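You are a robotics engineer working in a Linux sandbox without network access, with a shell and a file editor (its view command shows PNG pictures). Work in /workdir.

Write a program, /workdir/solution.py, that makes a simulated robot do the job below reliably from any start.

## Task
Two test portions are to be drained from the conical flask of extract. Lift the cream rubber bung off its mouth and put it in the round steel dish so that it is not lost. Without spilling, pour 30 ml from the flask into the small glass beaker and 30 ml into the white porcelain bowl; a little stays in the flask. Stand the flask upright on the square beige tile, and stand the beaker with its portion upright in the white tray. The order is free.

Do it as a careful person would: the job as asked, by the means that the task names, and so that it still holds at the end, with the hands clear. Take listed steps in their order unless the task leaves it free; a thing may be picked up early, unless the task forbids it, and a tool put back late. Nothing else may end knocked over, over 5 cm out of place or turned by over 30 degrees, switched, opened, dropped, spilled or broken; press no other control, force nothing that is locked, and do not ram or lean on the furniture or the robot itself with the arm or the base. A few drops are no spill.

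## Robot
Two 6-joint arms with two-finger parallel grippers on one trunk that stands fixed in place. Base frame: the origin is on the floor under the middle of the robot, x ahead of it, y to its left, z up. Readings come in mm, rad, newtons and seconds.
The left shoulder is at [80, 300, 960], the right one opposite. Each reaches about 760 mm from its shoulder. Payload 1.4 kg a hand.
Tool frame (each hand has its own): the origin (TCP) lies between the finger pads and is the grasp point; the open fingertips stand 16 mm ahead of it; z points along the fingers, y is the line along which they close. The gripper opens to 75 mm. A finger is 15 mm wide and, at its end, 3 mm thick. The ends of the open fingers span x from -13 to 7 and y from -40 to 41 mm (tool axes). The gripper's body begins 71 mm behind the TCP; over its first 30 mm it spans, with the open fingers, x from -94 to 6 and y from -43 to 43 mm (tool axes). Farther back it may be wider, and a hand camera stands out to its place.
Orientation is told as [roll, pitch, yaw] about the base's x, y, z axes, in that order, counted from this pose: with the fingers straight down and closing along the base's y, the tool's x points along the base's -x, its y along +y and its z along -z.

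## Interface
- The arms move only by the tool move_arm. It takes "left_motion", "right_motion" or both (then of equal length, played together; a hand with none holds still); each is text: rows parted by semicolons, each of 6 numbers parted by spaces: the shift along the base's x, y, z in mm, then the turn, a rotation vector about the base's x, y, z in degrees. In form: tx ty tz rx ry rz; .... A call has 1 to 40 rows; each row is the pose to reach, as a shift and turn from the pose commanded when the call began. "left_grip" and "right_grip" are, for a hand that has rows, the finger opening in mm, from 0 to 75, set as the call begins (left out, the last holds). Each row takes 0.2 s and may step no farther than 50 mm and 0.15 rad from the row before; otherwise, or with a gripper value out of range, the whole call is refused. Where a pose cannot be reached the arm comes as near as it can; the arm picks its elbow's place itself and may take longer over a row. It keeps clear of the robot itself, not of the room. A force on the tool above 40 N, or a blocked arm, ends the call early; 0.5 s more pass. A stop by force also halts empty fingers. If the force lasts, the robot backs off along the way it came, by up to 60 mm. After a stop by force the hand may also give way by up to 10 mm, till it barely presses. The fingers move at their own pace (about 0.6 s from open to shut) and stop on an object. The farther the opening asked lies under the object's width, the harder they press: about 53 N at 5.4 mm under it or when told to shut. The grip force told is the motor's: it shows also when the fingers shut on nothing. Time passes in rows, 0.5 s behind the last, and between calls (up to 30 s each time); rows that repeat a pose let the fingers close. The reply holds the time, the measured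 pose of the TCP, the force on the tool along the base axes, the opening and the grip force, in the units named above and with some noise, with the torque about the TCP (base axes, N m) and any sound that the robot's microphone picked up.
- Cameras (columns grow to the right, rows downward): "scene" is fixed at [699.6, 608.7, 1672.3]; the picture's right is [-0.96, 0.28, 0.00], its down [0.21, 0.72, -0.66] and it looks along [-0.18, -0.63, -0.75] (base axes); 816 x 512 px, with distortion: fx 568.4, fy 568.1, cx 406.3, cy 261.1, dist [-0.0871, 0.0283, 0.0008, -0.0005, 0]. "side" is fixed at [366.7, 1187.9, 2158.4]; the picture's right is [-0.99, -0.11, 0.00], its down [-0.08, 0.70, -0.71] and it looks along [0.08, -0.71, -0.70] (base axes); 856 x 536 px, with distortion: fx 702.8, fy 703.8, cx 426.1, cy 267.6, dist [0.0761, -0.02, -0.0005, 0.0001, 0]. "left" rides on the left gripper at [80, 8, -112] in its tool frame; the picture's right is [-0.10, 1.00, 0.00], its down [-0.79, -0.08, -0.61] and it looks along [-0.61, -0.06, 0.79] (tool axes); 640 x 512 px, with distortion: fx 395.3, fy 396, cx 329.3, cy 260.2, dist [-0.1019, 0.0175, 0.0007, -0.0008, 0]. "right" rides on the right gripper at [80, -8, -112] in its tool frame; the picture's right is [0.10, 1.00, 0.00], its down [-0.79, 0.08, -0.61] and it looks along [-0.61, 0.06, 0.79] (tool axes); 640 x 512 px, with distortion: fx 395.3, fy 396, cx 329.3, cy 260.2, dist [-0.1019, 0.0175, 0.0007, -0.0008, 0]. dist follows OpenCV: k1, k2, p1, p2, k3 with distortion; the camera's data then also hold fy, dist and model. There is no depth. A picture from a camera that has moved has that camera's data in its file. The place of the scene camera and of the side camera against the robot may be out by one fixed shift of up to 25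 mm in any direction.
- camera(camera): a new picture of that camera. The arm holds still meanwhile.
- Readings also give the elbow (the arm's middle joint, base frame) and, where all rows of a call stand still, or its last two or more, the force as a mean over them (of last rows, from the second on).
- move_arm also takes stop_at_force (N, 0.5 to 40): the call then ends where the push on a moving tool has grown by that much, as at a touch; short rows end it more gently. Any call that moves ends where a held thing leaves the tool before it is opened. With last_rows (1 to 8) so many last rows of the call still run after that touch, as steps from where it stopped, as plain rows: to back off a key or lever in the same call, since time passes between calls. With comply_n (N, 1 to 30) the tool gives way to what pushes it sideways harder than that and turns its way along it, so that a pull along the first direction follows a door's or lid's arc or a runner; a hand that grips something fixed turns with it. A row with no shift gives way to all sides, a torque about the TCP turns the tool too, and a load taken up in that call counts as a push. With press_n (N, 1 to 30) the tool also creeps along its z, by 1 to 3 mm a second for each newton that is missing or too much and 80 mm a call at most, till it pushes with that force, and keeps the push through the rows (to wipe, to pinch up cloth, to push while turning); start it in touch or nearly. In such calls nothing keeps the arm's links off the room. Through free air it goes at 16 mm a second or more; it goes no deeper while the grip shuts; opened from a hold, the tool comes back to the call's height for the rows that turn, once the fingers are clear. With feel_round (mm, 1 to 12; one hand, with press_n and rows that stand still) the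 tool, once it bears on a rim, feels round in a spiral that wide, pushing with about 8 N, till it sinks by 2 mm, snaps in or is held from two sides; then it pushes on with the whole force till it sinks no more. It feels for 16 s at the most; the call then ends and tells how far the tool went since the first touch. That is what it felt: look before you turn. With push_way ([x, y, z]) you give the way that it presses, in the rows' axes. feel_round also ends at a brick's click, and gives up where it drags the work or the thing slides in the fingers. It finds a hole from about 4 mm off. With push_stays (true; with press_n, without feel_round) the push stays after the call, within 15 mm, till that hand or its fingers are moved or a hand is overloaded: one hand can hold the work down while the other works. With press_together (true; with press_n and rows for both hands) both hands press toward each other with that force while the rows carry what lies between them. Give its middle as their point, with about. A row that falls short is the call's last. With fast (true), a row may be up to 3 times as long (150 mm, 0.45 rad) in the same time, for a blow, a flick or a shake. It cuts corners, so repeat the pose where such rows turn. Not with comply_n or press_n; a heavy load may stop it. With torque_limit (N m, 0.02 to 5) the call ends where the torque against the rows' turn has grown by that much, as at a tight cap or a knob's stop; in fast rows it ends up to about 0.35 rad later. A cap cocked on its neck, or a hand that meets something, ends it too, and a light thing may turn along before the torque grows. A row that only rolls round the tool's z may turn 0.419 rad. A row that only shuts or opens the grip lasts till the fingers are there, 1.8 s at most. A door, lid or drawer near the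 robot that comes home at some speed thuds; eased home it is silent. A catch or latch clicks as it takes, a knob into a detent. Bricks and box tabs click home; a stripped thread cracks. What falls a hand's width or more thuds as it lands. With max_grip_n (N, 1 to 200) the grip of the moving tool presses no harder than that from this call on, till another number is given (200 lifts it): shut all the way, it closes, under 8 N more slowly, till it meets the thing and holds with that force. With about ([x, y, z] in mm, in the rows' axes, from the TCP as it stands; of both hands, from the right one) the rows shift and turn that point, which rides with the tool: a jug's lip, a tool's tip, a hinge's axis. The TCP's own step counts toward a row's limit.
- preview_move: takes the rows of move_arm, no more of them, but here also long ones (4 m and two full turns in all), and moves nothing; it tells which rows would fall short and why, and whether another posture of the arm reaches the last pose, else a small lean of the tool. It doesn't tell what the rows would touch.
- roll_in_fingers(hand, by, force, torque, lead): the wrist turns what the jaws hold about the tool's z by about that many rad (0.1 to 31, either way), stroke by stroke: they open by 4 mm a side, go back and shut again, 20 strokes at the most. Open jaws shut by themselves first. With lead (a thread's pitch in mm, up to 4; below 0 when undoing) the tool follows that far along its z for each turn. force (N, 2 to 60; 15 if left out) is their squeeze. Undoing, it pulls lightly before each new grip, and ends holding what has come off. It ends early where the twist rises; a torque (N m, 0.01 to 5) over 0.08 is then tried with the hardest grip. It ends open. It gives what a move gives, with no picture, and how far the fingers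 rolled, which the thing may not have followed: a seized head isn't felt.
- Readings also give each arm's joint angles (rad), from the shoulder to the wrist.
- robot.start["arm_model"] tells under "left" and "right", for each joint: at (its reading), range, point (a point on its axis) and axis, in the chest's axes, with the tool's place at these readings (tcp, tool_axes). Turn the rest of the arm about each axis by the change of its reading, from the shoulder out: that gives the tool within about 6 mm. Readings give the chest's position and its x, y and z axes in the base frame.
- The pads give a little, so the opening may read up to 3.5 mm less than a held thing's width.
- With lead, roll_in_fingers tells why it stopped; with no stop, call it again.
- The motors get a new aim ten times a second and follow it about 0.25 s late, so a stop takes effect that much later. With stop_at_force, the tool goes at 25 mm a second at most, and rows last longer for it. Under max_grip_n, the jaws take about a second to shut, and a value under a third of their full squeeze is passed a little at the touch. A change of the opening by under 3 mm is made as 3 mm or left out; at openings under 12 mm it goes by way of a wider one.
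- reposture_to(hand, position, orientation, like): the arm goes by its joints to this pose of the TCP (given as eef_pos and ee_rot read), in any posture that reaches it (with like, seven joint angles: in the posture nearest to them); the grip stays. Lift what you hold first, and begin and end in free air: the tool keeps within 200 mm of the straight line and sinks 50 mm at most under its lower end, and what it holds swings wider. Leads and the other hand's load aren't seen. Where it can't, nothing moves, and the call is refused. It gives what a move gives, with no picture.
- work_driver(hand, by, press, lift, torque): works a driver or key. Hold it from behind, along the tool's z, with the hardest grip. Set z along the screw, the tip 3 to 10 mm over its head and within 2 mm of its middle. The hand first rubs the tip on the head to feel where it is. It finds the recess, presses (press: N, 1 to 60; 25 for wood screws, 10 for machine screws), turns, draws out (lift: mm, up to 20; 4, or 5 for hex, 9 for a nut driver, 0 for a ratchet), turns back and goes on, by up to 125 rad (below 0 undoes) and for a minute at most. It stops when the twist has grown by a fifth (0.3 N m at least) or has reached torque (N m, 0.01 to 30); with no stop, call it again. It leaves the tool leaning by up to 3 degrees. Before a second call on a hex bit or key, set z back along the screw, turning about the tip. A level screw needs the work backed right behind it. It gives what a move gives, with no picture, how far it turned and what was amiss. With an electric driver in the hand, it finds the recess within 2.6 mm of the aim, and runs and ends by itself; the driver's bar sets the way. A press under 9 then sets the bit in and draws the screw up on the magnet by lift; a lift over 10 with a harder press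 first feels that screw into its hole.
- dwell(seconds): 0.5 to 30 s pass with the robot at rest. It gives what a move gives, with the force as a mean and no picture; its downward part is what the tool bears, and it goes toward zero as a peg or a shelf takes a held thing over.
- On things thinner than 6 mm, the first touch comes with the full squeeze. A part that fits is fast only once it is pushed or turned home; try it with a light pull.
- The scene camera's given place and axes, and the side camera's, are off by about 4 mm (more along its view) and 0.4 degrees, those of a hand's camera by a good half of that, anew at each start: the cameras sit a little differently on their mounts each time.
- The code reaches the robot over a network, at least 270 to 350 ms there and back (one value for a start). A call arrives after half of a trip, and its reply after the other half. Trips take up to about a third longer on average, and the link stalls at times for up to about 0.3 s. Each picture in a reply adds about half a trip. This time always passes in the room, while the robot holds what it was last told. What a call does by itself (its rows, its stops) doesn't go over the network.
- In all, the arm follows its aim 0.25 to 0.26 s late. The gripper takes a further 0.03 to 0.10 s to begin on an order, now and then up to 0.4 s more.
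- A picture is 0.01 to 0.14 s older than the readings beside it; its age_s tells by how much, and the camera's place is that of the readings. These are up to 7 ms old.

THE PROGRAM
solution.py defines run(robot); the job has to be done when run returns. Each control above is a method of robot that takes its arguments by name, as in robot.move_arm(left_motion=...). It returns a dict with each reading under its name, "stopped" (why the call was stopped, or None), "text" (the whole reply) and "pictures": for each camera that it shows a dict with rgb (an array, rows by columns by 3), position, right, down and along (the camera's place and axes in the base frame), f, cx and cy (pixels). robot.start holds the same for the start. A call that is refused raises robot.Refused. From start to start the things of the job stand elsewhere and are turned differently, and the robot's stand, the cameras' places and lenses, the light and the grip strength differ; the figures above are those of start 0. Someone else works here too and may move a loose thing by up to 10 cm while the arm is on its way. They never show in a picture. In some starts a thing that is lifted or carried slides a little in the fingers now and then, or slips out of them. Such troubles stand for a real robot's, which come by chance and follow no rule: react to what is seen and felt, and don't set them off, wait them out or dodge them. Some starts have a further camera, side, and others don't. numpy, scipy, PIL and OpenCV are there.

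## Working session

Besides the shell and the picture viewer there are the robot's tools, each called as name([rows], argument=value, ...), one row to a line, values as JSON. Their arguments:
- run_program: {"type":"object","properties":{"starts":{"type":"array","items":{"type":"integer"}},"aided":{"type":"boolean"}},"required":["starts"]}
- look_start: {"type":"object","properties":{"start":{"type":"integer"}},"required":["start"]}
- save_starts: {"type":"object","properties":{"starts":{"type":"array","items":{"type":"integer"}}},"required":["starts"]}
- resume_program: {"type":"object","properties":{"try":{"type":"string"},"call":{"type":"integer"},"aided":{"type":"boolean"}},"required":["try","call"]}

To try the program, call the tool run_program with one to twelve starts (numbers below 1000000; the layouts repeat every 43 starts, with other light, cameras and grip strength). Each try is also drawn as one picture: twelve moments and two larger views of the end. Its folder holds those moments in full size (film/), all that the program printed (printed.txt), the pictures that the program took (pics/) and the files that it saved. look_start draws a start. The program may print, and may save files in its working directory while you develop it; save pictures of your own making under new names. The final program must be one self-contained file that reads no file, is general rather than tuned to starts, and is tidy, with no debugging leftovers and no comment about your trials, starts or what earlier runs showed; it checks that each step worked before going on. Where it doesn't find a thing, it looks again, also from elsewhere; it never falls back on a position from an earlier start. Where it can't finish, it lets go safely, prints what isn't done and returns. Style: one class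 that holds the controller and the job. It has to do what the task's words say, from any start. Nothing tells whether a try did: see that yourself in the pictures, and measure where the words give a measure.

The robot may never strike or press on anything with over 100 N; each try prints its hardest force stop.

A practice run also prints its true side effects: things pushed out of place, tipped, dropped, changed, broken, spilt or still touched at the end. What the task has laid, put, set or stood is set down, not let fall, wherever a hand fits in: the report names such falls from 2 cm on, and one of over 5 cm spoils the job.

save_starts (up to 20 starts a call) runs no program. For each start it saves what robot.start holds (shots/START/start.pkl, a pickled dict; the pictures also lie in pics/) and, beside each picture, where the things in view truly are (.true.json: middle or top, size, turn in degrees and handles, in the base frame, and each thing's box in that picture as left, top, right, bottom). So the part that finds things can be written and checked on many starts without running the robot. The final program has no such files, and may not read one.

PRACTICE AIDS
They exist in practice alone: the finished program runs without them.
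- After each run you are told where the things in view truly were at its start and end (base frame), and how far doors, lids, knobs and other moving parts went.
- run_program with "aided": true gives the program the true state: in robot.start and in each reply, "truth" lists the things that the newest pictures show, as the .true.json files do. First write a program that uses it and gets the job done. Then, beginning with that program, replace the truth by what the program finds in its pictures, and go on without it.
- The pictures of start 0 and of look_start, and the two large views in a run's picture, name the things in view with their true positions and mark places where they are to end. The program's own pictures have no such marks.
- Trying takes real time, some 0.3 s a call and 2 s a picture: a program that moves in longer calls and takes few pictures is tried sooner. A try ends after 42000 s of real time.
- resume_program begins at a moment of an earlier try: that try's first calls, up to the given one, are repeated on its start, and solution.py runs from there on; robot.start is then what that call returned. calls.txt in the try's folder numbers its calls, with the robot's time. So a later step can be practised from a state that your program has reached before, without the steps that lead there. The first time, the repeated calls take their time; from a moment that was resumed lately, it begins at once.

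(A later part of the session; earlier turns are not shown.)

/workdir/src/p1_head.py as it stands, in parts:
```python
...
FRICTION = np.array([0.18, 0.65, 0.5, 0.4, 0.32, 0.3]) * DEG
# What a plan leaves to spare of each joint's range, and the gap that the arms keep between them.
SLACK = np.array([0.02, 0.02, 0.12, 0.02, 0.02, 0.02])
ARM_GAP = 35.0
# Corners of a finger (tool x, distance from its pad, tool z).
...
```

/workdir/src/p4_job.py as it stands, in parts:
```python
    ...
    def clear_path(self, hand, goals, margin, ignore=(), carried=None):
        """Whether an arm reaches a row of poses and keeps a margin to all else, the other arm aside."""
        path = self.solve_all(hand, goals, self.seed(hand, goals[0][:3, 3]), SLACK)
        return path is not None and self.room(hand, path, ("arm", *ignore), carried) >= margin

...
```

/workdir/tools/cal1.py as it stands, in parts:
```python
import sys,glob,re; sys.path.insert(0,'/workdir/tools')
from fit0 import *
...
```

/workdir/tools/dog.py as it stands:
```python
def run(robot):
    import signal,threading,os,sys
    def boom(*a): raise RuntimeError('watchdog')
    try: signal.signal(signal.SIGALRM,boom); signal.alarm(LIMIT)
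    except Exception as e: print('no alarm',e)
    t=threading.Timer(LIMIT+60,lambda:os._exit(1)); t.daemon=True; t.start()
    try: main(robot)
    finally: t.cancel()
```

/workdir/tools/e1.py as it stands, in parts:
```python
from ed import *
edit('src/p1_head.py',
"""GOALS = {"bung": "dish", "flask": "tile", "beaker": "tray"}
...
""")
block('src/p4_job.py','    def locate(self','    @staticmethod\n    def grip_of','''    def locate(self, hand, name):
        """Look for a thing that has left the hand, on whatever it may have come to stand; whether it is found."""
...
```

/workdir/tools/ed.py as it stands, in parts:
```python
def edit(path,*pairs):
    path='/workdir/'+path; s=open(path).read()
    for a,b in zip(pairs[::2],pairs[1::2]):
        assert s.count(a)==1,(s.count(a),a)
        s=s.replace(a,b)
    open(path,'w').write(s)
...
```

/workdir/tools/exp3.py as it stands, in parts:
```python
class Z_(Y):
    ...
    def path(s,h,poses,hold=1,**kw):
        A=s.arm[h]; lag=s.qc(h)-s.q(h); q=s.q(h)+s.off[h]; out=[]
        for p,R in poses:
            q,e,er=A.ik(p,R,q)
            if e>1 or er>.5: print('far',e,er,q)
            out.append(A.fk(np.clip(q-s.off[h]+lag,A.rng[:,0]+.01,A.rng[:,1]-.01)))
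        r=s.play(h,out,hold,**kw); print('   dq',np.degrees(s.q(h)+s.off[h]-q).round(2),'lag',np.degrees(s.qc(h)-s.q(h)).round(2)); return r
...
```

```bash
cd /workdir; sed -n 1,115p src/p2*; cat src/p3*
```

```text
class Job:
    """The controller and the job."""

    def __init__(self, robot):
        self.robot = robot
        self.reply = robot.start
        self.arms = {hand: make_arm(robot.start, hand) for hand in HANDS}
        self.fixed = [camera for camera in robot.start["pictures"] if camera not in HANDS]
        self.random = np.random.default_rng(0)
        self.capped = True
        self.cast = {}
        self.anchor = {}
        self.support = dict.fromkeys(BULK)
        self.unsure = set(STANDING)
        self.portions = dict.fromkeys(("beaker", "bowl"), 0.0)
        self.due = list(self.portions)
        self.brink = FIRST_TILT

        spreads = {"bench": [3], "stand": [12] * 3}
        spreads.update({camera: [3, 3, 6] + [0.006] * 3 for camera in self.fixed})
        for hand in HANDS:
            spreads[hand + " joints"] = np.array([1.2, 2, 2, 2.5, 2.5, 3]) * DEG
            spreads[hand] = [3] * 3 + [0.004] * 3
        spreads.update({name: [1] * 6 for name in BULK})
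        ends = np.cumsum([len(spread) for spread in spreads.values()])
        self.slot = {key: np.arange(end - len(spreads[key]), end) for key, end in zip(spreads, ends)}
        self.state = np.zeros(ends[-1])
        self.covariance = np.diag(np.concatenate(list(spreads.values())) ** 2.0)
        for hand in HANDS:
            tool, points, axes = chain(self.arms[hand], self.readings(hand))
            slope = np.zeros((3, len(self.state)))
            slope[:, self.slot[hand + " joints"]] = np.cross(axes, tool[:3, 3] - points).T
            self.pin(slope, 3.5)

    # ------------------------------------------------------------ the estimate

    def readings(self, hand):
        return np.array(self.reply[hand + "_joint angles"], float)[JOINTS]

    def opening(self, hand):
        return self.reply[hand + "_grip_width"]

    def angles(self, hand, state=None):
        """The arm's joint angles, corrected for the errors of their readings."""
        return self.readings(hand) + (self.state if state is None else state)[self.slot[hand + " joints"]]

    def offset(self, key, state=None):
        """The estimated error of a camera, a hand or a thing, as a small pose."""
        error = (self.state if state is None else state)[self.slot[key]]
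        return pose(error[:3], error[3:])

    def tool(self, hand, state=None):
        """The pose that the tool truly has."""
        return chain(self.arms[hand], self.angles(hand, state))[0] @ self.offset(hand, state)

    def holder(self, name):
        return next((hand for hand in HANDS if self.arms[hand].held == name), None)

    def in_hand(self, name, state=None):
        """The pose of a held thing in the tool's frame."""
        return self.offset(name, state) @ self.anchor[name]

    def bench(self, state=None):
        return BENCH + (self.state if state is None else state)[self.slot["bench"][0]]

    def where(self, name, state=None):
        """The pose of a thing, whose origin is the middle of its foot."""
        state = self.state if state is None else state
        if self.holder(name):
            return self.tool(self.holder(name), state) @ self.in_hand(name, state)
        height = self.bench(state) + FLOORS[self.support[name]]
        return pose(UP * height) @ self.anchor[name] @ self.offset(name, state)

    def eye(self, view, state=None):
        state = self.state if state is None else state
        if view.camera in HANDS:
            return self.tool(view.camera, state) @ view.nudge @ self.arms[view.camera].mount
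        return shifted(view.frame, state[self.slot["stand"]]) @ self.offset(view.camera, state)

    def relative(self, view, name, state=None):
        """The pose of a thing in a camera's frame."""
        return np.linalg.inv(self.eye(view, state)) @ self.where(name, state)

    def sensitivity(self, view, name):
        """How a thing's pose in a camera's frame moves with the state (a 6 x n matrix)."""
        holder = self.holder(name)
        keys = {name, view.camera, view.camera + " joints" if view.camera in HANDS else "stand"}
        keys |= {holder, holder + " joints"} if holder else {"bench"}
        undo = np.linalg.inv(self.relative(view, name))
        slope = np.zeros((6, len(self.state)))
        for index in np.concatenate([self.slot[key] for key in keys]):
            state = self.state.copy()
            state[index] += 1e-3
            slope[:, index] = gap(self.relative(view, name, state) @ undo, np.eye(4)) / 1e-3
        return slope

    def loosen(self, key, spread):
        self.covariance[self.slot[key], self.slot[key]] += np.square(spread)

    def pin(self, slope, spread):
        """Take in that some combinations of the state are right to within spread."""
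        shared = slope @ self.covariance
        self.covariance -= shared.T @ np.linalg.solve(shared @ slope.T + spread ** 2 * np.eye(len(slope)), shared)

    def restart(self, name, anchor, spread):
        """Begin a thing's estimate anew."""
        slot = self.slot[name]
        self.anchor[name] = anchor
        self.state[slot] = self.covariance[slot] = self.covariance[:, slot] = 0
        self.loosen(name, spread)

    def put(self, name, spot, yaw, spread):
        """Begin the estimate of a thing that stands upright at spot."""
        turn = 0.05 if name in HALF_SIDES else 1e-3

    # ------------------------------------------------------------ moving

    def solve(self, hand, goal, seed=None, slack=0.0):
        """True joint angles that put the tool at goal with room left for the joints' lag, or None."""
        arm = self.arms[hand]
        angles, reached = solve_arm(arm, goal @ np.linalg.inv(self.offset(hand)),
                                    self.angles(hand) if seed is None else seed)
        read = angles - self.state[self.slot[hand + " joints"]]
        told = read + self.sag(hand, angles, arm.weight)
        low, high = arm.limits.T
        inside = all(((value > low + slack) & (value < high - slack)).all() for value in (angles, read, told))
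        return angles if reached and inside else None

    def solve_all(self, hand, goals, seed=None, slack=0.0):
        """The joint path through a row of poses, or None."""
        path = []
        for goal in goals:
            seed = self.solve(hand, goal, seed, slack)
            if seed is None:
                return None
            path.append(seed)
        return path

    def sag(self, hand, angles, weight):
        """How far the joints give under the weight (N) of what the hand holds."""
        arm = self.arms[hand]
        if not weight or not arm.held:
            return np.zeros(6)
        tool, points, axes = chain(arm, angles)
        centre = apply(tool @ self.in_hand(arm.held), UP * 0.33 * BULK[arm.held][-1][1])
        return (np.cross(centre - points, UP * weight) * axes).sum(1) / STIFFNESS

    def swept(self, hand, path, carried=None):
        """Balls that cover the arm and its load, (name, grip), along a joint path."""
        name = self.arms[hand].held
        name, grip = carried or (name, name and self.in_hand(name))
        balls = []
        for angles in path:
            tool, points, _ = chain(self.arms[hand], angles)
            tool = tool @ self.offset(hand)
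            balls += [moved_balls(tool, hand_balls(held_width(name, grip) if name else 75)), link_balls(points)]
            if name:
                balls.append(moved_balls(tool @ grip, thing_balls(name)))
        return np.vstack(balls)

    def room(self, hand, path, ignore=(), carried=None):
        """The least distance from the arm and its load to anything else, along a joint path."""
        name = carried[0] if carried else self.arms[hand].held
        balls = self.swept(hand, path, carried)
        distances = [np.inf if "bench" in ignore else (balls[:, 2] - balls[:, 3]).min() - self.bench()]
        for other in self.anchor:
            if other != name and other not in ignore and not self.holder(other):
                topped = other == "flask" and self.capped
                distances.append(ball_distance(other, self.where(other), balls, topped * BUNG_HEIGHT))
        if "arm" not in ignore:
            other = HANDS[hand == "left"]
            distances.append(apart(balls, self.swept(other, [self.angles(other)])) - ARM_GAP)
        return min(distances)

    def send(self, hand, aims, **options):
        """Have an arm's motors follow a row of joint angles, as the readings count them."""
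        arm = self.arms[hand]
        for first in range(0, len(aims), 40):
            origin, part = chain(arm, arm.aim)[0], aims[first:first + 40]
            rows = [gap(chain(arm, aim)[0], origin) / [1, 1, 1, DEG, DEG, DEG] for aim in part]
            before = self.readings(hand)
            self.reply = self.robot.move_arm(
                **{hand + "_motion": ";".join(" ".join(f"{value:.3f}" for value in row) for row in rows)}, **options)
            self.loosen(hand + " joints", 0.3 * DEG * np.sqrt(np.linalg.norm(self.readings(hand) - before)))
            self.loosen(hand, np.array([1, 1, 1, 0, 0, 0]) * np.sqrt(np.linalg.norm(self.readings(hand) - before)))
            short = self.reply["stopped"] or any("out of reach" in key for key in self.reply)
            arm.aim = self.readings(hand) if short else part[-1]
            if short and "now the measured" not in self.reply["text"]:
                arm.aim = arm.aim + self.sag(hand, self.angles(hand), arm.weight)
            if arm.held and (self.opening(hand) < 15 or "left the tool" in str(self.reply["stopped"])):
                name = arm.held
                self.release(hand, None)
                self.unsure.add(name)
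                raise InterruptedError(f"the {name} slipped out of the fingers")
            if short:
                return False
        return True

    def release(self, hand, support):
        """Take in that a hand's thing now stands on a support, right under where it was held."""
        arm = self.arms[hand]
        self.support[arm.held] = support
        self.put(arm.held, self.where(arm.held)[:3, 3], 0, 3)
        arm.held, arm.weight = None, 0.0

    def follow(self, hand, path, weight=None, rest=2, **options):
        """Go through true joint angles, row by row, aiming ahead for the load and the friction.

        With weight, the load that the arm is to bear changes to that on the way.
        """
        arm, last = self.arms[hand], self.angles(hand)
        error = last - self.readings(hand)
        excess = arm.aim - self.readings(hand) - self.sag(hand, last, arm.weight)
        play = np.clip(excess, -FRICTION, FRICTION)
        bias = excess - play
        weights = np.linspace(arm.weight, arm.weight if weight is None else weight, len(path) + 1)[1:]
        aims = []
        for angles, load in zip(path, weights):
            play = np.clip(play + 3 * (angles - last), -FRICTION, FRICTION)
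            bias = bias * np.exp(-np.abs(angles - last).max() / 0.5)
            aim = angles - error + self.sag(hand, angles, load) + play + bias
            aims.append(np.clip(aim, *(arm.limits + [-0.025, 0.025]).T))
            last = angles
        arm.weight = weights[-1]
        return self.send(hand, aims + aims[-1:] * rest, **options)

    def run_path(self, hand, path, speed=None, **options):
        """Follow a joint path at a pace that suits what the hand holds."""
        speed = speed or (14 if self.arms[hand].held else 26)
        return self.follow(hand, paced(self.arms[hand], [self.angles(hand)] + list(path), speed), **options)

    def straight(self, hand, goal, speed=8, **options):
        """Go the short way to a pose nearby."""
        path = self.solve_all(hand, swing(self.arms[hand].points[0], self.tool(hand), goal))
        return path is not None and self.run_path(hand, path, speed, **options)

    def settle(self, hand, goal, within=1.5):
        """Correct the tool's pose until it is within so many mm of goal; gives what is left."""
        for attempt in range(4):
            error = gap(goal, self.tool(hand))
            left = max(np.linalg.norm(error[:3]), 150 * np.linalg.norm(error[3:]))
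            angles = self.solve(hand, goal)
            if left < within or attempt == 3 or angles is None:
                return left
            self.follow(hand, np.linspace(self.angles(hand), angles, 3)[1:])

    def route(self, hand, goal, margin=15, ignore=()):
        """A joint path to goal that keeps clear of everything, or None."""
        base, start = self.arms[hand].points[0], self.tool(hand)
        end = self.solve(hand, goal)
        if end is None:
            return None
        margin = min(margin, self.room(hand, [self.angles(hand)], ignore) - 2, max(self.room(hand, [end], ignore) - 2, 3))

        def drawn_back(frame, height, pull):
            out = (frame[:3, 3] - base) * [1, 1, 0]
            pull = np.clip(np.linalg.norm(out) - 330, 0, pull)
            return shifted(frame, UP * max(self.bench() + height - frame[2, 3], 0) - pull * out / np.linalg.norm(out))

        for height in (0, 140, 190, 240, 290, 340):
            for pull in (0, 60, 130, 220):
                stops = [start, drawn_back(start, height, pull), drawn_back(goal, height, pull), goal]
                path = self.solve_all(hand, [frame for a, b in zip(stops, stops[1:]) for frame in swing(base, a, b)])
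                if path is not None and self.room(hand, path, ignore) >= margin:
                    return path
        return None

    def travel(self, hand, goal, **options):
        """Go to a pose by a clear way."""
        path = self.route(hand, goal, **options)
        return path is not None and self.run_path(hand, path)

    def grip(self, hand, opening, force=200):
        """Move the fingers while the arm keeps still; gives the opening that they stop at."""
        self.send(hand, [self.arms[hand].aim] * (6 if opening == 0 else 3), **{hand + "_grip": opening}, max_grip_n=force)
        return self.opening(hand)

    def heading(self, hand, point):
        """The direction from an arm's first joint to a point."""
        return np.arctan2(*(np.asarray(point)[1::-1] - self.arms[hand].points[0][1::-1]))

    def rest_pose(self, hand):
        """Drawn back from the bench, with the hand's camera on the things."""
        side = 1 if hand == "left" else -1
        return pose([330, 285 * side, self.bench() + 235], pointing(-20 * DEG * side, 52 * DEG))

    def withdraw(self, hand):
        goal = self.rest_pose(hand)
        return np.linalg.norm(gap(goal, self.tool(hand))[:3]) < 20 or self.travel(hand, goal)

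    def vantage(self, hand, point, distance, elevation, turn=0.0):
        """The pose from which a hand's camera has a point in the clear part of its picture."""
        heading = self.heading(hand, point) + turn
        axes = pointing(heading, elevation + 19 * DEG)
        return pose(point - distance * pointing(heading, elevation)[:, 2] - axes @ self.arms[hand].mount[:3, 3], axes)

    def survey(self):
        """Draw the arms back and find all the things, looking from further places if need be."""
        for hand in HANDS:
            self.withdraw(hand)
        views = [self.take_view(camera) for camera in self.fixed + list(HANDS)]
        for view in views[-2:]:
            self.check_mount(view)
        self.discover(views)
        for turn, dip in ((15, 62), (-25, 62), (0, 42), (-35, 45)):
            if not self.unsure:
                break
            for hand, side in zip(HANDS, (1, -1)):
                frame = self.rest_pose(hand)
                self.travel(hand, pose(frame[:3, 3], pointing((turn - 20) * DEG * side, dip * DEG)))
            self.discover([self.take_view(camera) for camera in self.fixed + list(HANDS)])
        if self.unsure:
            raise RuntimeError("could not find the " + " and the ".join(sorted(self.unsure)))
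```

```bash
cd /workdir; cat src/p4*; cat src/p6*
```

```text
    # ------------------------------------------------------------ picking and placing

    def spot(self, name):
        """The middle of a thing's foot."""
        if name == "bung" and self.capped:
            return self.spot("flask") + UP * FLASK_HEIGHT
        return self.where(name)[:3, 3]

    def seed(self, hand, point):
        """Joint angles from which to solve for a pose near a point."""
        return np.array([self.heading(hand, point), 0.9, 1.6, -0.3, np.pi / 2, 0.0])

    def clear_path(self, hand, goals, margin, ignore=(), carried=None):
        """Whether an arm reaches a row of poses and keeps a margin to all else, the other arm aside."""
        path = self.solve_all(hand, goals, self.seed(hand, goals[0][:3, 3]), SLACK)
        return path is not None and self.room(hand, path, ("arm", *ignore), carried) >= margin

    def inspect(self, hand, name):
        """Look at a thing from close by, if the hand can get there."""
        top = self.spot(name) + UP * BULK[name][-1][1]
        point = top - UP * 0.6 * (top[2] - self.bench())
        for distance, elevation in ((280, 38), (330, 30), (330, 48), (400, 30), (480, 25)):
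            if self.travel(hand, self.vantage(hand, point, distance, elevation * DEG), margin=30):
                break
        return self.look(hand)

    def locate(self, hand, name):
        """Look for a thing that has left the hand, on whatever it may have come to stand; whether it is found."""
        places = {None: [np.clip(span, *limits) for span, limits in zip(around(self.spot(name), 260), WORK_AREA)]}
        for support in ("dish", "flask", "tile") if name == "bung" else ("tile", "tray"):
            places[support] = around(self.spot(support), 18 if support == "flask" else 1.7 * BULK[support][0][0])
        self.unsure.add(name)
        views = self.inspect(hand, name)
        for _ in range(2):
            leads = []
            for support, area in places.items():
                self.support[name] = support
                leads.append((*self.search(views, name, area), support))
            for score, spot, _, support in sorted(leads, key=lambda lead: -lead[0]):
                if score < 0.75 * SEEN[name]:
                    break
                self.support[name] = support
                self.put(name, spot, 0, 5)
                views = self.inspect(hand, name)
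                if self.find(views, name, around(spot, 15), SEEN[name]):
                    self.fuse(views, [name])
                    return True
            self.withdraw(hand)
            views = self.look(*HANDS)
        self.support[name] = None
        return False

    @staticmethod
    def grip_of(hold):
        """The pose that a thing has in the tool's frame when it is taken with this hold."""
        height, short, dip = hold
        return np.linalg.inv(backed(pose(UP * height, pointing(0, dip * DEG)), short))

    @staticmethod
    def standoff(goal):
        return shifted(backed(goal, 62), UP * 12)

    @staticmethod
    def lifted(goal):
        return shifted(backed(goal, 8), UP * 40)

    def grasp_pose(self, name, heading, hold):
        return pose(self.spot(name), UP * heading) @ np.linalg.inv(self.grip_of(hold))

    def plan_grasp(self, hand, name, suits=None, ignore=(), least=7):
        """A way (heading, hold) for a hand to take a thing, or None; suits tells which grips will do."""
        on_flask = name == "bung" and (self.capped or self.support[name] == "flask")
        ignore = [name, *ignore] + ["flask"] * on_flask
        verdicts = {}
        for margin in sorted({14, 7, least}, reverse=True):
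            for turn in (0, -15, 15, -30, 30, -45, 45, -60, 60) if margin >= 7 else (0, -5, 5, -10, 10, -20, 20, -30, 30):
                for hold in GRASPS[name].holds:
                    heading = self.heading(hand, self.spot(name)) + turn * DEG
                    goal = self.grasp_pose(name, heading, hold)
                    stops = [backed(goal, min(7 - margin, 0)), backed(goal, 30), self.standoff(goal), self.lifted(goal)]
                    if verdicts.get(hold, True) and self.clear_path(hand, stops, margin, ignore):
                        verdicts[hold] = suits is None or suits(self.grip_of(hold))
                        if verdicts[hold]:
                            return heading, hold
        return None

    def reach_for(self, hand, name, suits):
        """Bring the open fingers round a thing, following it if it is moved meanwhile."""
        for _ in range(4):
            self.inspect(hand, name)
            way = self.plan_grasp(hand, name, suits, least=2)
            if way is None:
                return False
            planned = self.spot(name)
            if not self.travel(hand, self.standoff(self.grasp_pose(name, *way))):
                continue
            for distance in (20, 0, None):
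                self.look(hand)
                if np.linalg.norm(self.spot(name) - planned) > 12:
                    break
                goal = self.grasp_pose(name, *way)
                if distance is None:
                    if self.settle(hand, goal) < 5:
                        return True
                elif not self.straight(hand, backed(goal, distance)):
                    break
            self.straight(hand, self.standoff(self.tool(hand)))
        return False

    def pick(self, hand, name, suits=None):
        """Take a thing and lift it a little; suits tells which grips will do for what follows."""
        arm, grasp = self.arms[hand], GRASPS[name]
        if self.opening(hand) < 70:
            self.grip(hand, 75)
        if not self.reach_for(hand, name, suits):
            return False
        width = self.grip(hand, 0, grasp.force)
        tool, spot = self.tool(hand), self.spot(name)
        grip = np.linalg.inv(tool) @ pose(spot, UP * np.arctan2(tool[1, 2], tool[0, 2]))
        grip[1, 3] -= apply(grip, UP * np.linalg.inv(grip)[2, 3])[1]
        if abs(width - held_width(name, grip)) > 9:
            self.let_go(hand)
            raise InterruptedError(f"the fingers missed the {name}")
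        arm.held, arm.grip, arm.origin = name, grip, (self.support[name], tool @ grip)
        self.capped = self.capped and name != "bung"
        self.restart(name, grip, [1.5, 0.4, 1.5, 1e-3, 0.02, 0.01])
        self.follow(hand, [self.angles(hand)] * 4, weight=0.8 * grasp.weight, rest=0)
        self.straight(hand, self.lifted(tool), speed=6, weight=grasp.weight)
        self.look(hand)
        self.check_hold(hand)
        return True

    def check_hold(self, hand):
        """Break off the step if the held thing no longer sits in the fingers as it was taken."""
        arm = self.arms[hand]
        if slippage(arm.grip, self.in_hand(arm.held)) > 1:
            raise InterruptedError(f"the {arm.held} slid in the fingers")

    def let_go(self, hand):
        """Open the fingers and draw them away from what they held."""
        self.grip(hand, 75)
        self.straight(hand, self.standoff(self.tool(hand)))

    def plan_stand(self, hand, name, grip, spots, ignore=()):
        """A pose on one of the spots in which a thing with this grip can be stood, or None."""
        for margin in (14, 7):
            for spot in spots:
                for turn in (0, -15, 15, -30, 30, -45, 45):
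                    frame = pose(spot, UP * (self.heading(hand, spot) + turn * DEG))
                    goal = frame @ np.linalg.inv(grip)
                    empty = [backed(goal, -4), self.standoff(goal)]
                    if (self.clear_path(hand, empty, margin, [name, *ignore], (None, None))
                            and self.clear_path(hand, [self.lifted(goal)], margin, ignore, (name, grip))):
                        return frame
        return None

    def spots_on(self, support, name):
        """Places for a thing well inside the tile or the tray, the middle first."""
        frame = self.where(support)
        slack = np.array(HALF_SIDES[support]) - BULK[name][0][0] - (14 if support == "tile" else 28)
        grid = [np.array([a, b]) * slack for a in (0, -0.5, 0.5, -1, 1) for b in (0, -0.5, 0.5, -1, 1)]
        return [apply(frame, np.r_[offset, FLOORS[support]]) for offset in sorted(grid, key=np.linalg.norm)]

    def lower(self, hand, support, frame):
        """Ease the held thing down into a pose on a support, and let go of it there."""
        name = self.arms[hand].held
        base = (lambda: self.where(support)) if support else (lambda: pose(UP * self.bench()))
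        local = np.linalg.inv(base()) @ frame

        def goal(height):
            return shifted(base() @ local, UP * height) @ np.linalg.inv(self.in_hand(name))

        self.straight(hand, goal(9), speed=6)
        self.look(hand)
        self.settle(hand, goal(5), within=2)
        self.straight(hand, goal(-3), speed=1.5, weight=0.0)
        if self.spot(name)[2] - frame[2, 3] > 12:
            return False
        self.release(hand, support)
        self.let_go(hand)
        return True

    def stand(self, hand, support, spots=None):
        """Stand the held thing upright on the tile or the tray, or else on one of some spots of the bench."""
        name = self.arms[hand].held
        for _ in range(4):
            frame = self.plan_stand(hand, name, self.in_hand(name), self.spots_on(support, name) if spots is None else spots)
            if frame is None:
                return False
            before = self.where(support) if support else np.eye(4)
            if self.travel(hand, self.lifted(frame @ np.linalg.inv(self.in_hand(name)))):
                self.look(*HANDS)
                moved = self.where(support) @ np.linalg.inv(before) @ frame if support else frame
                if np.linalg.norm(gap(moved, frame)[:3]) < 12 and self.lower(hand, support, moved):
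                    return True
        return False

    def set_down(self, hand):
        """Put whatever a hand holds back where it was taken from, or else where it belongs."""
        arm = self.arms[hand]
        if arm.held == "bung":
            return self.stow_bung(hand)
        support, frame = arm.origin
        if np.linalg.norm(self.spot(arm.held) - frame[:3, 3]) < 60 and self.lower(hand, support, frame):
            return True
        return (self.stand(hand, support, [frame[:3, 3]]) or self.stand(hand, GOALS[arm.held])
                or self.stand(hand, None, self.free_spots(arm.held, self.look(*HANDS))))

    def over_dish(self, grip, axes, height):
        """The tool's pose that has the bung's lowest point at a height over the middle of the dish."""
        balls = moved_balls(pose(turn=axes) @ grip, thing_balls("bung"))
        ahead = 4 * rotation(UP * np.arctan2(axes[1, 2], axes[0, 2]))[:, 0]
        return pose(self.spot("dish") + ahead + UP * (height - (balls[:, 2] - balls[:, 3]).min()), axes)

    def plan_stow(self, hand, grip):
        """Tool axes with which a hand can reach into the dish with the bung, or None."""
        for turn in (0, -20, 20, -40, 40):
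            for dip in (46, 54, 62, 72):
                axes = pointing(self.heading(hand, self.spot("dish")) + turn * DEG, dip * DEG)
                goals = [self.over_dish(grip, axes, height) for height in (12, 65)]
                if self.clear_path(hand, goals, 9, ["dish"], (None, None)):
                    return axes
        return None

    def stow_bung(self, hand):
        """Set the held bung down in the dish."""
        grip = self.in_hand("bung")
        for _ in range(4):
            planned, axes = self.spot("dish"), self.plan_stow(hand, grip)
            arrived = axes is not None and self.travel(hand, self.over_dish(grip, axes, 65))
            self.look(*HANDS)
            if not arrived or np.linalg.norm(self.spot("dish") - planned) > 12:
                continue
            self.straight(hand, self.over_dish(grip, axes, 26))
            self.look(hand)
            self.settle(hand, self.over_dish(grip, axes, 16))
            self.straight(hand, self.over_dish(grip, axes, 5), speed=2, weight=0.0)
            above = shifted(self.tool(hand), UP * 65)
            self.release(hand, "dish")
            self.grip(hand, 48)
            self.straight(hand, above)
            self.grip(hand, 75)
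            return True
        return False

    @staticmethod
    def attempt(step):
        """Do a step as far as it goes; a thing that slips ends it."""
        try:
            step()
        except InterruptedError as trouble:
            print(f"{trouble}; taking it anew")

    def carry(self, hand, name, deliver, suits=None):
        """Try to pick a thing up and deliver it. Either way the hand ends empty and the thing is seen to stand."""
        arm = self.arms[hand]
        self.withdraw(HANDS[hand == "left"])
        self.attempt(lambda: self.pick(hand, name, suits) and deliver())
        if arm.held:
            self.attempt(lambda: self.set_down(hand))
        if arm.held:
            raise RuntimeError(f"found no way to set the {name} down")
        if self.opening(hand) < 70:
            self.let_go(hand)
        if name not in self.anchor:
            return
        in_place = name not in self.unsure and self.presence(self.inspect(hand, name), name)[0] > SEEN[name] - 0.12
        if not in_place and not self.locate(hand, name):
            raise RuntimeError(f"the {name} is not to be seen standing anywhere")

    # ------------------------------------------------------------ making room

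    def pours_with(self, grip):
        """Whether the right hand, holding the flask so, can do the pours that are due and reach the tile."""
        return (all(any(next(self.lookouts(plan, grip), None) for _, plan in zip(range(6), self.pour_plans(vessel, grip, 8, 14)))
                    for vessel in self.due)
                and self.plan_stand("right", "flask", grip, self.spots_on("tile", "flask")) is not None)

    def hand_for_bung(self, ignore=()):
        """A hand that can take the bung and reach into the dish with it, or None."""
        for hand in ("right", "left"):
            if self.plan_grasp(hand, "bung", lambda grip: self.plan_stow(hand, grip) is not None, ignore):
                return hand
        return None

    def flask_at_hand(self, suits=None, ignore=()):
        """Whether the bung can be taken, if it is still on, and then the flask by the right hand."""
        return ((not self.capped or self.hand_for_bung(ignore) is not None)
                and self.plan_grasp("right", "flask", suits, ignore) is not None)

    def fits_tray(self, grip):
        return self.plan_stand("left", "beaker", grip, self.spots_on("tray", "beaker")) is not None

    def workable(self):
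        return (self.flask_at_hand(self.pours_with)
                and self.plan_grasp("left", "beaker", self.fits_tray, ["flask"]) is not None)

    def bare(self, views, spot, radius):
        """Whether some picture shows nothing but the dark bench round a spot."""
        disc = np.vstack([ring(share * radius, 0, 0, 48)[:, :3] for share in np.linspace(0.1, 1, 16)]) + spot
        for view in views:
            pixels = project(view, apply(np.linalg.inv(self.eye(view)), disc))
            if sample(view.clear, pixels).mean() > 0.97 and sample(view.brightness, pixels).max() < -0.7:
                return True
        return False

    def free_spots(self, name, views):
        """Bare places on the bench for a thing, the nearest first."""
        (near, _), (right, left) = WORK_AREA
        spots = np.array([[x, y, self.bench()] for x in range(near + 100, 780, 25)
                          for y in range(right + 200, left - 200, 25)])
        radius = BULK[name][0][0]
        for other in set(STANDING) - {name}:
            spots = spots[footprint_distance(other, self.where(other), spots) > radius + 25]
        distances = np.linalg.norm(spots - self.spot(name), axis=1)
        return [spots[k] for k in np.argsort(distances) if distances[k] > 35 and self.bare(views, spots[k], radius + 10)]

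    def holds_if(self, name, spot, test):
        """The outcome of a test, were a thing standing at spot."""
        anchor = self.anchor[name]
        self.anchor[name] = shifted(anchor, spot - self.spot(name))
        outcome = test()
        self.anchor[name] = anchor
        return outcome

    def shift_thing(self, name, test):
        """Move a thing to the nearest bare place where the test holds, with either hand."""
        hands = ([hand for hand in HANDS if self.plan_grasp(hand, name)]
                 or [hand for hand in HANDS if self.plan_grasp(hand, name, least=3)])
        for spot in self.free_spots(name, self.look(*HANDS)) if hands else ():
            if not all(self.holds_if(name, spot + shift, test) for shift in ([0, 0, 0], [8, 8, 0], [-8, -8, 0])):
                continue
            for hand in sorted(hands, key=lambda hand: np.linalg.norm(self.spot(name) - self.arms[hand].points[0])):
                def suits(grip):
                    return self.plan_stand(hand, name, grip, [spot]) is not None

                if self.plan_grasp(hand, name, suits, least=3):
                    self.carry(hand, name, lambda: self.stand(hand, None, [spot]), suits)
                    self.withdraw(hand)
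                    return True
        return False

    def arrange(self):
        """Move the flask into the right hand's reach and the beaker out of its way, as far as needed."""
        def flask_free():
            return any(self.plan_grasp(hand, "flask") for hand in HANDS)

        for _ in range(4):
            if self.workable():
                return
            for hand in HANDS:
                self.withdraw(hand)
            if self.flask_at_hand(None, ["beaker"]) and self.shift_thing("beaker", self.workable):
                continue
            if not flask_free() and self.shift_thing("beaker", flask_free):
                continue
            if not (self.shift_thing("flask", self.workable) or self.shift_thing("flask", self.flask_at_hand)):
                return

    # ------------------------------------------------------------ the job

    def undone(self):
        """What is still to do, in words."""
        return ([f"the {name} is not in its place on the {support}" for name, support in GOALS.items()
                 if self.support[name] != support or self.holder(name) or name in self.unsure]
                + [f"the {vessel} holds {amount:.0f} ml" for vessel, amount in self.portions.items()
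                   if abs(amount - PORTION) > 4])

    def unstop(self):
        for _ in range(4):
            if self.capped and not self.hand_for_bung():
                self.arrange()
            hand = self.hand_for_bung() or "right"
            self.carry(hand, "bung", lambda: self.stow_bung(hand))
            if self.support["bung"] == "dish":
                del self.anchor["bung"]
                return

    def share_out(self):
        for _ in range(4):
            if self.capped or self.support["bung"] == "flask":
                return
            if self.due:
                self.arrange()
            self.carry("right", "flask", self.drain, self.pours_with)
            if self.support["flask"] == "tile" and not self.due:
                return

    def serve(self):
        for _ in range(4):
            self.carry("left", "beaker", lambda: self.stand("left", "tray"), self.fits_tray)
            if self.support["beaker"] == "tray":
                return

    def clear_hands(self):
        for hand in HANDS:
            if self.arms[hand].held:
                self.attempt(lambda: self.set_down(hand))
            if not self.arms[hand].held:
                self.withdraw(hand)

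    def work(self):
        """Do the job, step by step; a step that can't be done is told and left."""
        for step in (self.survey, self.unstop, self.share_out, self.serve, self.clear_hands):
            stuck = step != self.survey and (self.unsure - {"bung"} or any(arm.held for arm in self.arms.values()))
            try:
                if step == self.clear_hands or not stuck:
                    step()
            except (RuntimeError, self.robot.Refused) as trouble:
                print(f"given up: {trouble}")
        print("; ".join(self.undone()) or "done")
```

```bash
cd /workdir; cat src/p5*; cat tools/m1.py; cat tools/x_job.py; cat tools/mk.sh
```

```text
    # ------------------------------------------------------------ pouring

    def pour_pose(self, plan, tilt, grip=None):
        """The tool's pose for a tilt of the flask, with the lip as low over the vessel as the hand allows."""
        grip = self.in_hand("flask") if grip is None else grip
        radius, rim = BULK[plan.vessel][0]
        axes = rotation(UP * plan.heading) @ rotation([0, tilt, 0]) @ rotation(-UP * plan.side)
        lip = UP * (rim + max(0, 205 * np.cos(tilt) - 6)) - SETBACK[plan.vessel] * rotation(UP * plan.heading)[:, 0]
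        flask = pose(lip - axes @ [LIP_RADIUS * np.cos(plan.side), LIP_RADIUS * np.sin(plan.side), FLASK_HEIGHT], axes)
        tool = flask @ np.linalg.inv(grip)
        x, y, z, size = np.vstack([moved_balls(tool, hand_balls(held_width("flask", grip))),
                                   moved_balls(flask, thing_balls("flask"))]).T
        floor = np.clip(rim - 2 * (np.hypot(x, y) - size - radius - 2), 5, rim) + RIM_GAP
        return shifted(tool, self.spot(plan.vessel) + UP * (max((floor + size - z).max(), 0) + plan.rise))

    def pour_poses(self, plan, grip=None):
        """Poses along the whole of a pour."""
        return [self.pour_pose(plan, tilt, grip) for tilt in (*WAY_TILTS, LAST_TILT[plan.vessel])]

    def fall(self, plan, grip):
        """How high the lip is over the vessel's rim while the extract runs."""
        mouth = apply(self.pour_pose(plan, LAST_TILT[plan.vessel] - 5 * DEG, grip) @ grip, UP * FLASK_HEIGHT)
        return mouth[2] - LIP_RADIUS - self.spot(plan.vessel)[2] - BULK[plan.vessel][0][1]

    def pour_plans(self, vessel, grip, margin=6, highest=40):
        """The ways to tip the flask over a vessel that the right arm can follow to the end, the best first."""
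        ahead = self.heading("right", self.spot(vessel))
        kinds = [SimpleNamespace(vessel=vessel, heading=0, side=side * DEG, rise=rise)
                 for side in POUR_SIDES for rise in (0, 5, 11, 18)]
        for kind in kinds:
            kind.fall = self.fall(kind, grip)
            kind.flaw = 0.025 * kind.fall + 0.15 * (kind.side < 0)
        for kind in sorted(kinds, key=lambda kind: kind.flaw):
            for turn in (0, 12, -12, 25, -25, 40, -40, 55, -55) if kind.fall <= highest else ():
                plan = SimpleNamespace(**{**vars(kind), "heading": ahead + kind.side + turn * DEG})
                if self.clear_path("right", self.pour_poses(plan, grip), margin, [vessel], ("flask", grip)):
                    yield plan

    def lookouts(self, plan, grip):
        """Poses from which the left hand's camera can read the level during a pour, as (flaw, pose), best first."""
        goals = self.pour_poses(plan, grip)
        path = self.solve_all("right", goals, self.seed("right", goals[0][:3, 3]))
        busy, blocking = (self.swept("right", part, ("flask", grip)) for part in (path, path[-2:]))
        target = self.spot(plan.vessel) + UP * 17
        if plan.vessel == "bowl":
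            blocking = np.vstack([blocking, moved_balls(self.where("beaker"), thing_balls("beaker"))])
        wall = ring(24 if plan.vessel == "beaker" else 33, 0, 0, 36)
        choices = []
        for distance in (260, 300, 350, 420):
            for rank, elevation in enumerate(WATCH_ANGLES[plan.vessel]):
                for turn in range(-75, 46, 15):
                    goal = self.vantage("left", target, distance, elevation * DEG, turn * DEG)
                    eye = (goal @ self.arms["left"].mount)[:3, 3]
                    side = facing(wall, eye - target)
                    read = wall[side > 0.7 if plan.vessel == "beaker" else side < 0.2, :3] + target
                    choices.append((distance / 1000 + 0.05 * rank - in_sight(eye, read, blocking).mean() + 0.74, goal))
        for flaw, goal in sorted(choices, key=lambda choice: choice[0]):
            angles = self.solve("left", goal, self.seed("left", goal[:3, 3]), SLACK) if flaw < 0.7 else None
            if angles is not None and self.room("left", [angles], ["arm", "flask"]) > 25:
                balls = self.swept("left", [angles])
                if apart(balls, busy) > ARM_GAP + 8 and not ((balls[:, 0] > 610) & (balls[:, 1] > 260)).any():
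                    yield flaw, goal

    def plan_pour(self, vessel, grip):
        """Ways to pour into a vessel with a good view of its level, the best first."""
        ranked = []
        for _, plan in zip(range(16), self.pour_plans(vessel, grip)):
            if len(ranked) > 2 and min(flaw for flaw, _ in ranked) < plan.flaw + 0.15:
                break
            ranked += [(flaw + plan.flaw, plan) for _, (flaw, _) in zip([0], self.lookouts(plan, grip))]
        return [plan for _, plan in sorted(ranked, key=lambda entry: entry[0])]

    def take_position(self, vessel, tried):
        """Hold the flask upright over a vessel, with the left hand's camera on it; gives the plan, or None."""
        for _ in range(5):
            self.withdraw("left")
            planned, grip = self.spot(vessel), self.in_hand("flask")
            plans = self.plan_pour(vessel, grip)
            if not plans:
                return None
            plan = plans[tried % len(plans)]
            lookouts = [goal for _, (_, goal) in zip(range(8), self.lookouts(plan, grip))]
            arrived = self.travel("right", self.pour_pose(plan, 0))
            self.look(*HANDS)
            self.check_hold("right")
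            if arrived and np.linalg.norm(self.spot(vessel) - planned) < 12:
                arrived = any(self.travel("left", goal) for goal in lookouts)
                self.look(*HANDS)
            if np.linalg.norm(self.spot(vessel) - planned) < 12:
                plan.path = self.solve_all("right", self.pour_poses(plan))
                if arrived and plan.path is not None:
                    return plan
                tried += 1
        return None

    def tilt(self):
        return np.arccos(np.clip(self.where("flask")[2, 2], -1, 1))

    def tip(self, plan, tilt, speed):
        """Tip the flask about its lip."""
        tilts = np.linspace(self.tilt(), tilt, int(abs(tilt - self.tilt()) / (4 * DEG)) + 2)[1:]
        path = self.solve_all("right", [self.pour_pose(plan, value) for value in tilts])
        return path is not None and self.run_path("right", path, speed)

    def tip_on(self, plan, tilt, step):
        """Tip the flask a little further. The motors' aims move on as they are, so no joint turns back."""
        path = self.solve_all("right", [self.pour_pose(plan, tilt), self.pour_pose(plan, tilt + step)])
        aim = self.arms["right"].aim
        return path is not None and self.send("right", [aim + share * (path[1] - path[0]) for share in (0.3, 0.7, 1)])

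    def tip_back(self, plan):
        """Cut off the stream and right the flask, if need be along the joint path that was planned."""
        self.tip(plan, max(self.tilt() - 25 * DEG, 0), 18)
        if not self.tip(plan, 0, 22):
            self.run_path("right", [angles for angles, tilt in zip(plan.path, WAY_TILTS) if tilt <= self.tilt()][::-1])

    def gauge(self, vessel):
        """What a vessel holds (ml), as the left hand's camera reads it."""
        view = self.take_view("left")
        frame = self.relative(view, vessel)
        edges = contour(vessel, np.linalg.inv(frame)[:3, 3], filled=True)
        return volume(vessel, liquid_level(view, vessel, fitted(view, edges, frame)))

    def lean(self, plan):
        """Tip the flask to where it is about to run; whether it and the vessel are then where they should be."""
        planned = self.spot(plan.vessel)
        for short, speed in ((28, 18), (12, 10)):
            arrived = self.tip(plan, self.brink - short * DEG, speed)
            self.look(*HANDS)
            self.check_hold("right")
            if not arrived or np.linalg.norm(self.spot(plan.vessel) - planned) > 12:
                return False
        return True

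    def dose(self, plan):
        """Tip on, step by step, until what the vessel holds and what is on its way make a portion.

        Each step frees some more extract, which takes seconds to run out. The gauge corrects this reckoning.
        """
        vessel, rate = plan.vessel, YIELD[plan.vessel]
        before = amount = self.portions[vessel]
        tilt = min(self.brink + 0.4 * (PORTION - amount) / rate - 0.4 * DEG, LAST_TILT[vessel])
        tipped, astir = self.tip(plan, tilt, 10), False
        for _ in range(16):
            for glance in range(7):
                coming = max(self.tilt() - self.brink, 0) * rate
                run = coming * (0.28 if glance else 0.45)
                reading = self.gauge(vessel)
                astir = astir or abs(reading - before) > 0.8
                if reading < LEAST_READING[vessel]:
                    error = min(LEAST_READING[vessel] + max(ASTIR[vessel], 0) - amount - run, 0)
                else:
                    error = reading + astir * ASTIR[vessel] - amount - run
                amount += run + 0.45 * np.clip(error, -6, 8)
                self.portions[vessel] = amount
                self.brink += run / rate
                if amount + 0.5 * (coming - run) > PORTION - 0.6:
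                    self.brink = min(self.brink, self.tilt())
                    return
                if glance >= 2 and amount + coming - run < PORTION:
                    break
            wanted = np.clip(0.75 * (PORTION + 1 - amount - coming + run), 2, 8.5)
            step = min(wanted / rate, LAST_TILT[vessel] - tilt)
            if not tipped or step < 0.1 * DEG or not self.tip_on(plan, tilt, step):
                return
            tilt += step

    def pour(self, vessel):
        """Pour a portion into a vessel, check it at rest and top it up; whether that is done."""
        arm, plan = self.arms["right"], None
        for tried in range(4):
            plan = plan or self.take_position(vessel, tried)
            if plan is None:
                break
            before = self.portions[vessel]
            try:
                ready = self.lean(plan)
                if ready:
                    self.dose(plan)
            finally:
                if arm.held:
                    arm.weight -= 0.01 * (self.portions[vessel] - before)
                    self.tip_back(plan)
            if not ready:
                plan = None
                continue
            self.reply = self.robot.dwell(seconds=3)
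            self.portions[vessel] = np.median([self.gauge(vessel) for _ in range(3)])
            if self.portions[vessel] > PORTION - 3 or self.brink > LAST_TILT[vessel] - 0.5 * DEG:
                self.due.remove(vessel)
                break
        self.withdraw("left")
        return vessel not in self.due

    def drain(self):
        """Pour what is due from the held flask, then stand it on the tile."""
        return all(self.pour(vessel) for vessel in list(self.due)) and self.stand("right", "tile")
from mock import *
for n in map(int,sys.argv[1:]):
    r=Mock(n); t0=time.time(); out=['%2d'%n]
    class J(blind(Job,n)):
        def carry(s,h,name,*a):
            p=s.spot(name); t=time.time(); Job.carry(s,h,name,*a); out.append('%s%s>%s'%(h[0].upper(),name[:2],s.support[name] or (s.spot(name)[:2].round().astype(int).tolist())))
        def arrange(s):
            t=time.time(); Job.arrange(s); out.append('arr%ds'%(time.time()-t))
        def take_position(s,v,k):
            p=Job.take_position(s,v,k)
            if p is None: out.append(v+' NONE'); return p
            e=(s.tool('left')@s.arms['left'].mount)[:3,3]-s.spot(v)-UP*17
            out.append('%s(%d,%d,%d|d%d e%d f%.2f)'%(v[:2],round(p.side/DEG),round((p.heading-p.side-s.heading('right',s.spot(v)))/DEG),p.fall,np.linalg.norm(e),np.degrees(np.arcsin(e[2]/np.linalg.norm(e))),next(s.lookouts(p,s.in_hand('flask')),[9])[0])); return p
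    j=J(r)
    import io,contextlib; f=io.StringIO()
    with contextlib.redirect_stdout(f): j.work()
    print(*out,f.getvalue().replace('\n',' '),'sim %d real %d'%(r.t,time.time()-t0),flush=True)
DROP={2:'flask',9:'way',19:'way',34:'way'}
def script(j):
    n=layout(j.robot); j.log('layout',n); d=DROP.get(n)
    if d:
        def stow(hand):
            del j.stow_bung
            if d=='way': j.inspect(hand,'dish')
            j.log('DROP'); j.grip(hand,50); j.grip(hand,0)
        j.stow_bung=stow; j.survey(); j.unstop(); j.log(j.undone()); return
    j.work()
cd /workdir; (cat src/p*.py tools/dev.py $1; echo "LIMIT=$2"; cat tools/dog.py) > solution.py
```

```bash
cd /workdir; export OMP_NUM_THREADS=1 OPENBLAS_NUM_THREADS=1; cp -r src tools/src_016b; cat > /tmp/e.py <<'EOF'
import sys; sys.path.insert(0,'/workdir/tools')
from ed import *
edit('src/p1_head.py','''# What a plan leaves to spare of each joint's range, and the gap that the arms keep between them.
SLACK = np.array([0.02, 0.02, 0.12, 0.02, 0.02, 0.02])
''','''# What a plan leaves to spare of each joint's range, more so for a pour, and the gap that the arms keep between them.
SLACK = np.array([0.02, 0.02, 0.05, 0.02, 0.02, 0.02])
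POUR_SLACK = np.array([0.02, 0.02, 0.12, 0.02, 0.02, 0.02])
''')
edit('src/p4_job.py','def clear_path(self, hand, goals, margin, ignore=(), carried=None):','def clear_path(self, hand, goals, margin, ignore=(), carried=None, slack=SLACK):',
 'goals[0][:3, 3]), SLACK)','goals[0][:3, 3]), slack)')
edit('src/p5_pour.py','margin, [vessel], ("flask", grip)):','margin, [vessel], ("flask", grip), POUR_SLACK):')
EOF
python3 /tmp/e.py; cd tools; (timeout 550 python3 m1.py $(seq 0 19) > /tmp/a.txt 2>&1 & timeout 550 python3 m1.py $(seq 20 39) > /tmp/b.txt 2>&1; wait); cat /tmp/a.txt /tmp/b.txt | cut -c1-230
```

```text
 0 Rbu>dish arr0s be(60,25,10|d349 e37 f0.09) bo(40,55,5|d299 e35 f0.19) Rfl>tile Lbe>tray done  sim 235 real 4
 1 Rbu>dish arr0s be(40,40,5|d349 e37 f0.09) bo(50,40,7|d349 e47 f0.09) Rfl>tile Lbe>tray done  sim 237 real 4
 2 Lbu>dish arr0s be(40,40,8|d349 e37 f0.09) bo(50,55,9|d349 e47 f0.09) Rfl>tile Lbe>tray done  sim 243 real 5
 3 Rbu>dish arr1s be(70,12,14|d349 e38 f0.09) bo(50,40,7|d349 e47 f0.09) Rfl>tile Lbe>tray done  sim 229 real 5
 4 Rbu>dish arr1s be(40,55,7|d349 e33 f0.14) bo(40,55,6|d349 e35 f0.24) Rfl>tile Lbe>tray done  sim 238 real 6
 5 Rbu>dish arr2s be(70,12,10|d349 e37 f0.09) bo(50,55,7|d299 e47 f0.04) Rfl>tile Lbe>tray done  sim 233 real 8
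 6 Rbu>dish arr0s be(60,12,12|d419 e37 f0.16) bo(40,55,6|d349 e29 f0.29) Rfl>tile Lbe>tray done  sim 234 real 5
 7 Rbu>dish arr0s be(50,25,10|d419 e37 f0.16) bo(40,55,11|d349 e29 f0.29) Rfl>tile Lbe>tray done  sim 231 real 5
 8 Rbu>dish arr0s be(40,55,5|d349 e38 f0.09) bo(50,55,7|d349 e47 f0.09) Rfl>tile Lbe>tray done  sim 235 real 6
 9 Rbu>dish arr0s be(40,40,5|d349 e37 f0.09) bo(40,55,5|d349 e47 f0.09) Rfl>tile Lbe>tray done  sim 236 real 4
10 Rbu>dish arr0s be(40,40,5|d349 e38 f0.09) bo(50,40,7|d349 e47 f0.09) Rfl>tile Lbe>tray done  sim 233 real 4
11 Lfl>[683, 59] arr8s Rbu>dish arr1s be(40,40,5|d349 e37 f0.09) bo(60,55,10|d349 e47 f0.09) Rfl>tile Lbe>tray done  sim 280 real 16
12 Lbu>dish arr0s be(50,40,9|d349 e37 f0.09) bo(50,55,8|d349 e47 f0.09) Rfl>tile Lbe>tray done  sim 239 real 7
13 Rfl>[586, -63] arr37s Rbu>dish arr2s be(50,25,6|d349 e37 f0.09) bo(60,40,8|d349 e41 f0.19) Rfl>tile Lbe>tray done  sim 281 real 47
14 Rbu>dish arr0s be(60,25,12|d349 e37 f0.09) bo(50,40,10|d349 e35 f0.24) Rfl>tile Lbe>tray done  sim 234 real 5
15 Rbu>dish arr0s be(50,25,8|d349 e37 f0.09) bo(50,40,7|d349 e47 f0.09) Rfl>tile Lbe>tray done  sim 233 real 3
16 Rfl>[735, -13] arr14s Rbu>dish arr1s be(70,12,11|d349 e33 f0.14) bo(40,55,6|d349 e47 f0.09) Rfl>tile Lbe>tray done  sim 284 real 23
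17 Rbu>dish arr0s be(40,55,7|d349 e37 f0.09) bo(40,55,6|d349 e29 f0.29) Rfl>tile Lbe>tray done  sim 237 real 5
18 Rbu>dish arr0s be(60,12,10|d349 e37 f0.09) bo(40,55,5|d299 e36 f0.19) Rfl>tile Lbe>tray done  sim 234 real 3
19 Rbu>dish arr0s be(40,55,7|d349 e37 f0.09) bo(40,55,6|d349 e35 f0.24) Rfl>tile Lbe>tray done  sim 239 real 4
20 Rbu>dish arr0s be(60,25,10|d349 e37 f0.09) bo(50,55,7|d349 e47 f0.09) Rfl>tile Lbe>tray done  sim 232 real 4
21 Rbu>dish arr0s be(40,40,7|d419 e37 f0.16) bo(50,55,10|d349 e35 f0.24) Rfl>tile Lbe>tray done  sim 235 real 6
22 Rbu>dish arr0s be(40,40,7|d349 e33 f0.14) bo(50,55,10|d349 e47 f0.09) Rfl>tile Lbe>tray done  sim 236 real 4
23 Lbe>[580, 135] Lfl>[707, 60] arr15s Rbu>dish arr0s be(60,25,11|d349 e38 f0.09) bo(60,40,10|d349 e47 f0.09) Rfl>tile Lbe>tray done  sim 321 real 21
24 Rbu>dish arr0s be(60,25,10|d349 e38 f0.09) bo(50,40,7|d349 e47 f0.09) Rfl>tile Lbe>tray done  sim 233 real 4
25 Lbe>[705, 60] Lfl>[735, -42] arr26s Rbu>dish arr2s be(70,12,10|d349 e33 f0.14) bo(40,55,6|d349 e47 f0.09) Rfl>tile Lbe>tray done  sim 333 real 37
26 Rfl>[732, -14] arr7s Rbu>dish arr1s be(70,12,14|d349 e33 f0.14) bo(40,55,5|d299 e35 f0.19) Rfl>tile Lbe>tray done  sim 283 real 14
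27 Rbu>dish arr0s be(40,55,7|d349 e37 f0.09) bo(50,40,10|d349 e41 f0.19) Rfl>tile Lbe>tray done  sim 238 real 5
28 Lfl>[708, 9] arr5s Rbu>dish arr0s be(50,40,10|d349 e33 f0.14) bo(50,55,10|d349 e41 f0.19) Rfl>tile Lbe>tray done  sim 280 real 11
29 Rbu>dish arr0s be(40,40,5|d349 e37 f0.09) bo(40,55,5|d349 e41 f0.19) Rfl>tile Lbe>tray done  sim 237 real 5
30 Rfl>[711, -13] arr7s Rbu>dish arr0s be(40,40,5|d349 e34 f0.14) bo(40,55,5|d349 e47 f0.09) Rfl>tile Lbe>tray done  sim 281 real 12
31 Lbu>dish Lfl>[657, 134] arr13s be(70,12,11|d300 e37 f0.04) bo(50,40,8|d299 e47 f0.04) Rfl>tile Lbe>tray done  sim 285 real 20
32 Rbu>dish arr0s be(50,40,6|d299 e33 f0.09) bo(50,55,8|d349 e47 f0.09) Rfl>tile Lbe>tray done  sim 238 real 7
33 Lfl>[707, 9] arr3s Rbu>dish arr0s be(40,40,5|d349 e37 f0.09) bo(50,55,7|d349 e47 f0.09) Rfl>tile Lbe>tray done  sim 281 real 8
34 Rbu>dish arr0s be(40,40,5|d349 e37 f0.09) bo(50,40,7|d349 e48 f0.09) Rfl>tile Lbe>tray done  sim 233 real 4
35 Lfl>[732, 9] arr10s Rbu>dish arr1s be(70,12,11|d419 e37 f0.16) bo(60,40,10|d349 e41 f0.19) Rfl>tile Lbe>tray done  sim 278 real 19
36 Rbu>dish arr0s be(40,40,7|d419 e38 f0.16) bo(50,55,10|d349 e47 f0.09) Rfl>tile Lbe>tray done  sim 233 real 4
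37 Rbu>dish arr0s be(40,55,7|d349 e33 f0.14) bo(50,55,10|d299 e35 f0.19) Rfl>tile Lbe>tray done  sim 238 real 5
38 Lbu>dish Lfl>[732, 59] arr6s be(60,25,11|d349 e37 f0.09) bo(60,40,10|d349 e47 f0.09) Rfl>tile Lbe>tray done  sim 279 real 11
39 Rbu>dish arr0s be(40,40,5|d349 e37 f0.09) bo(50,40,7|d349 e47 f0.09) Rfl>tile Lbe>tray done  sim 238 real 4
```

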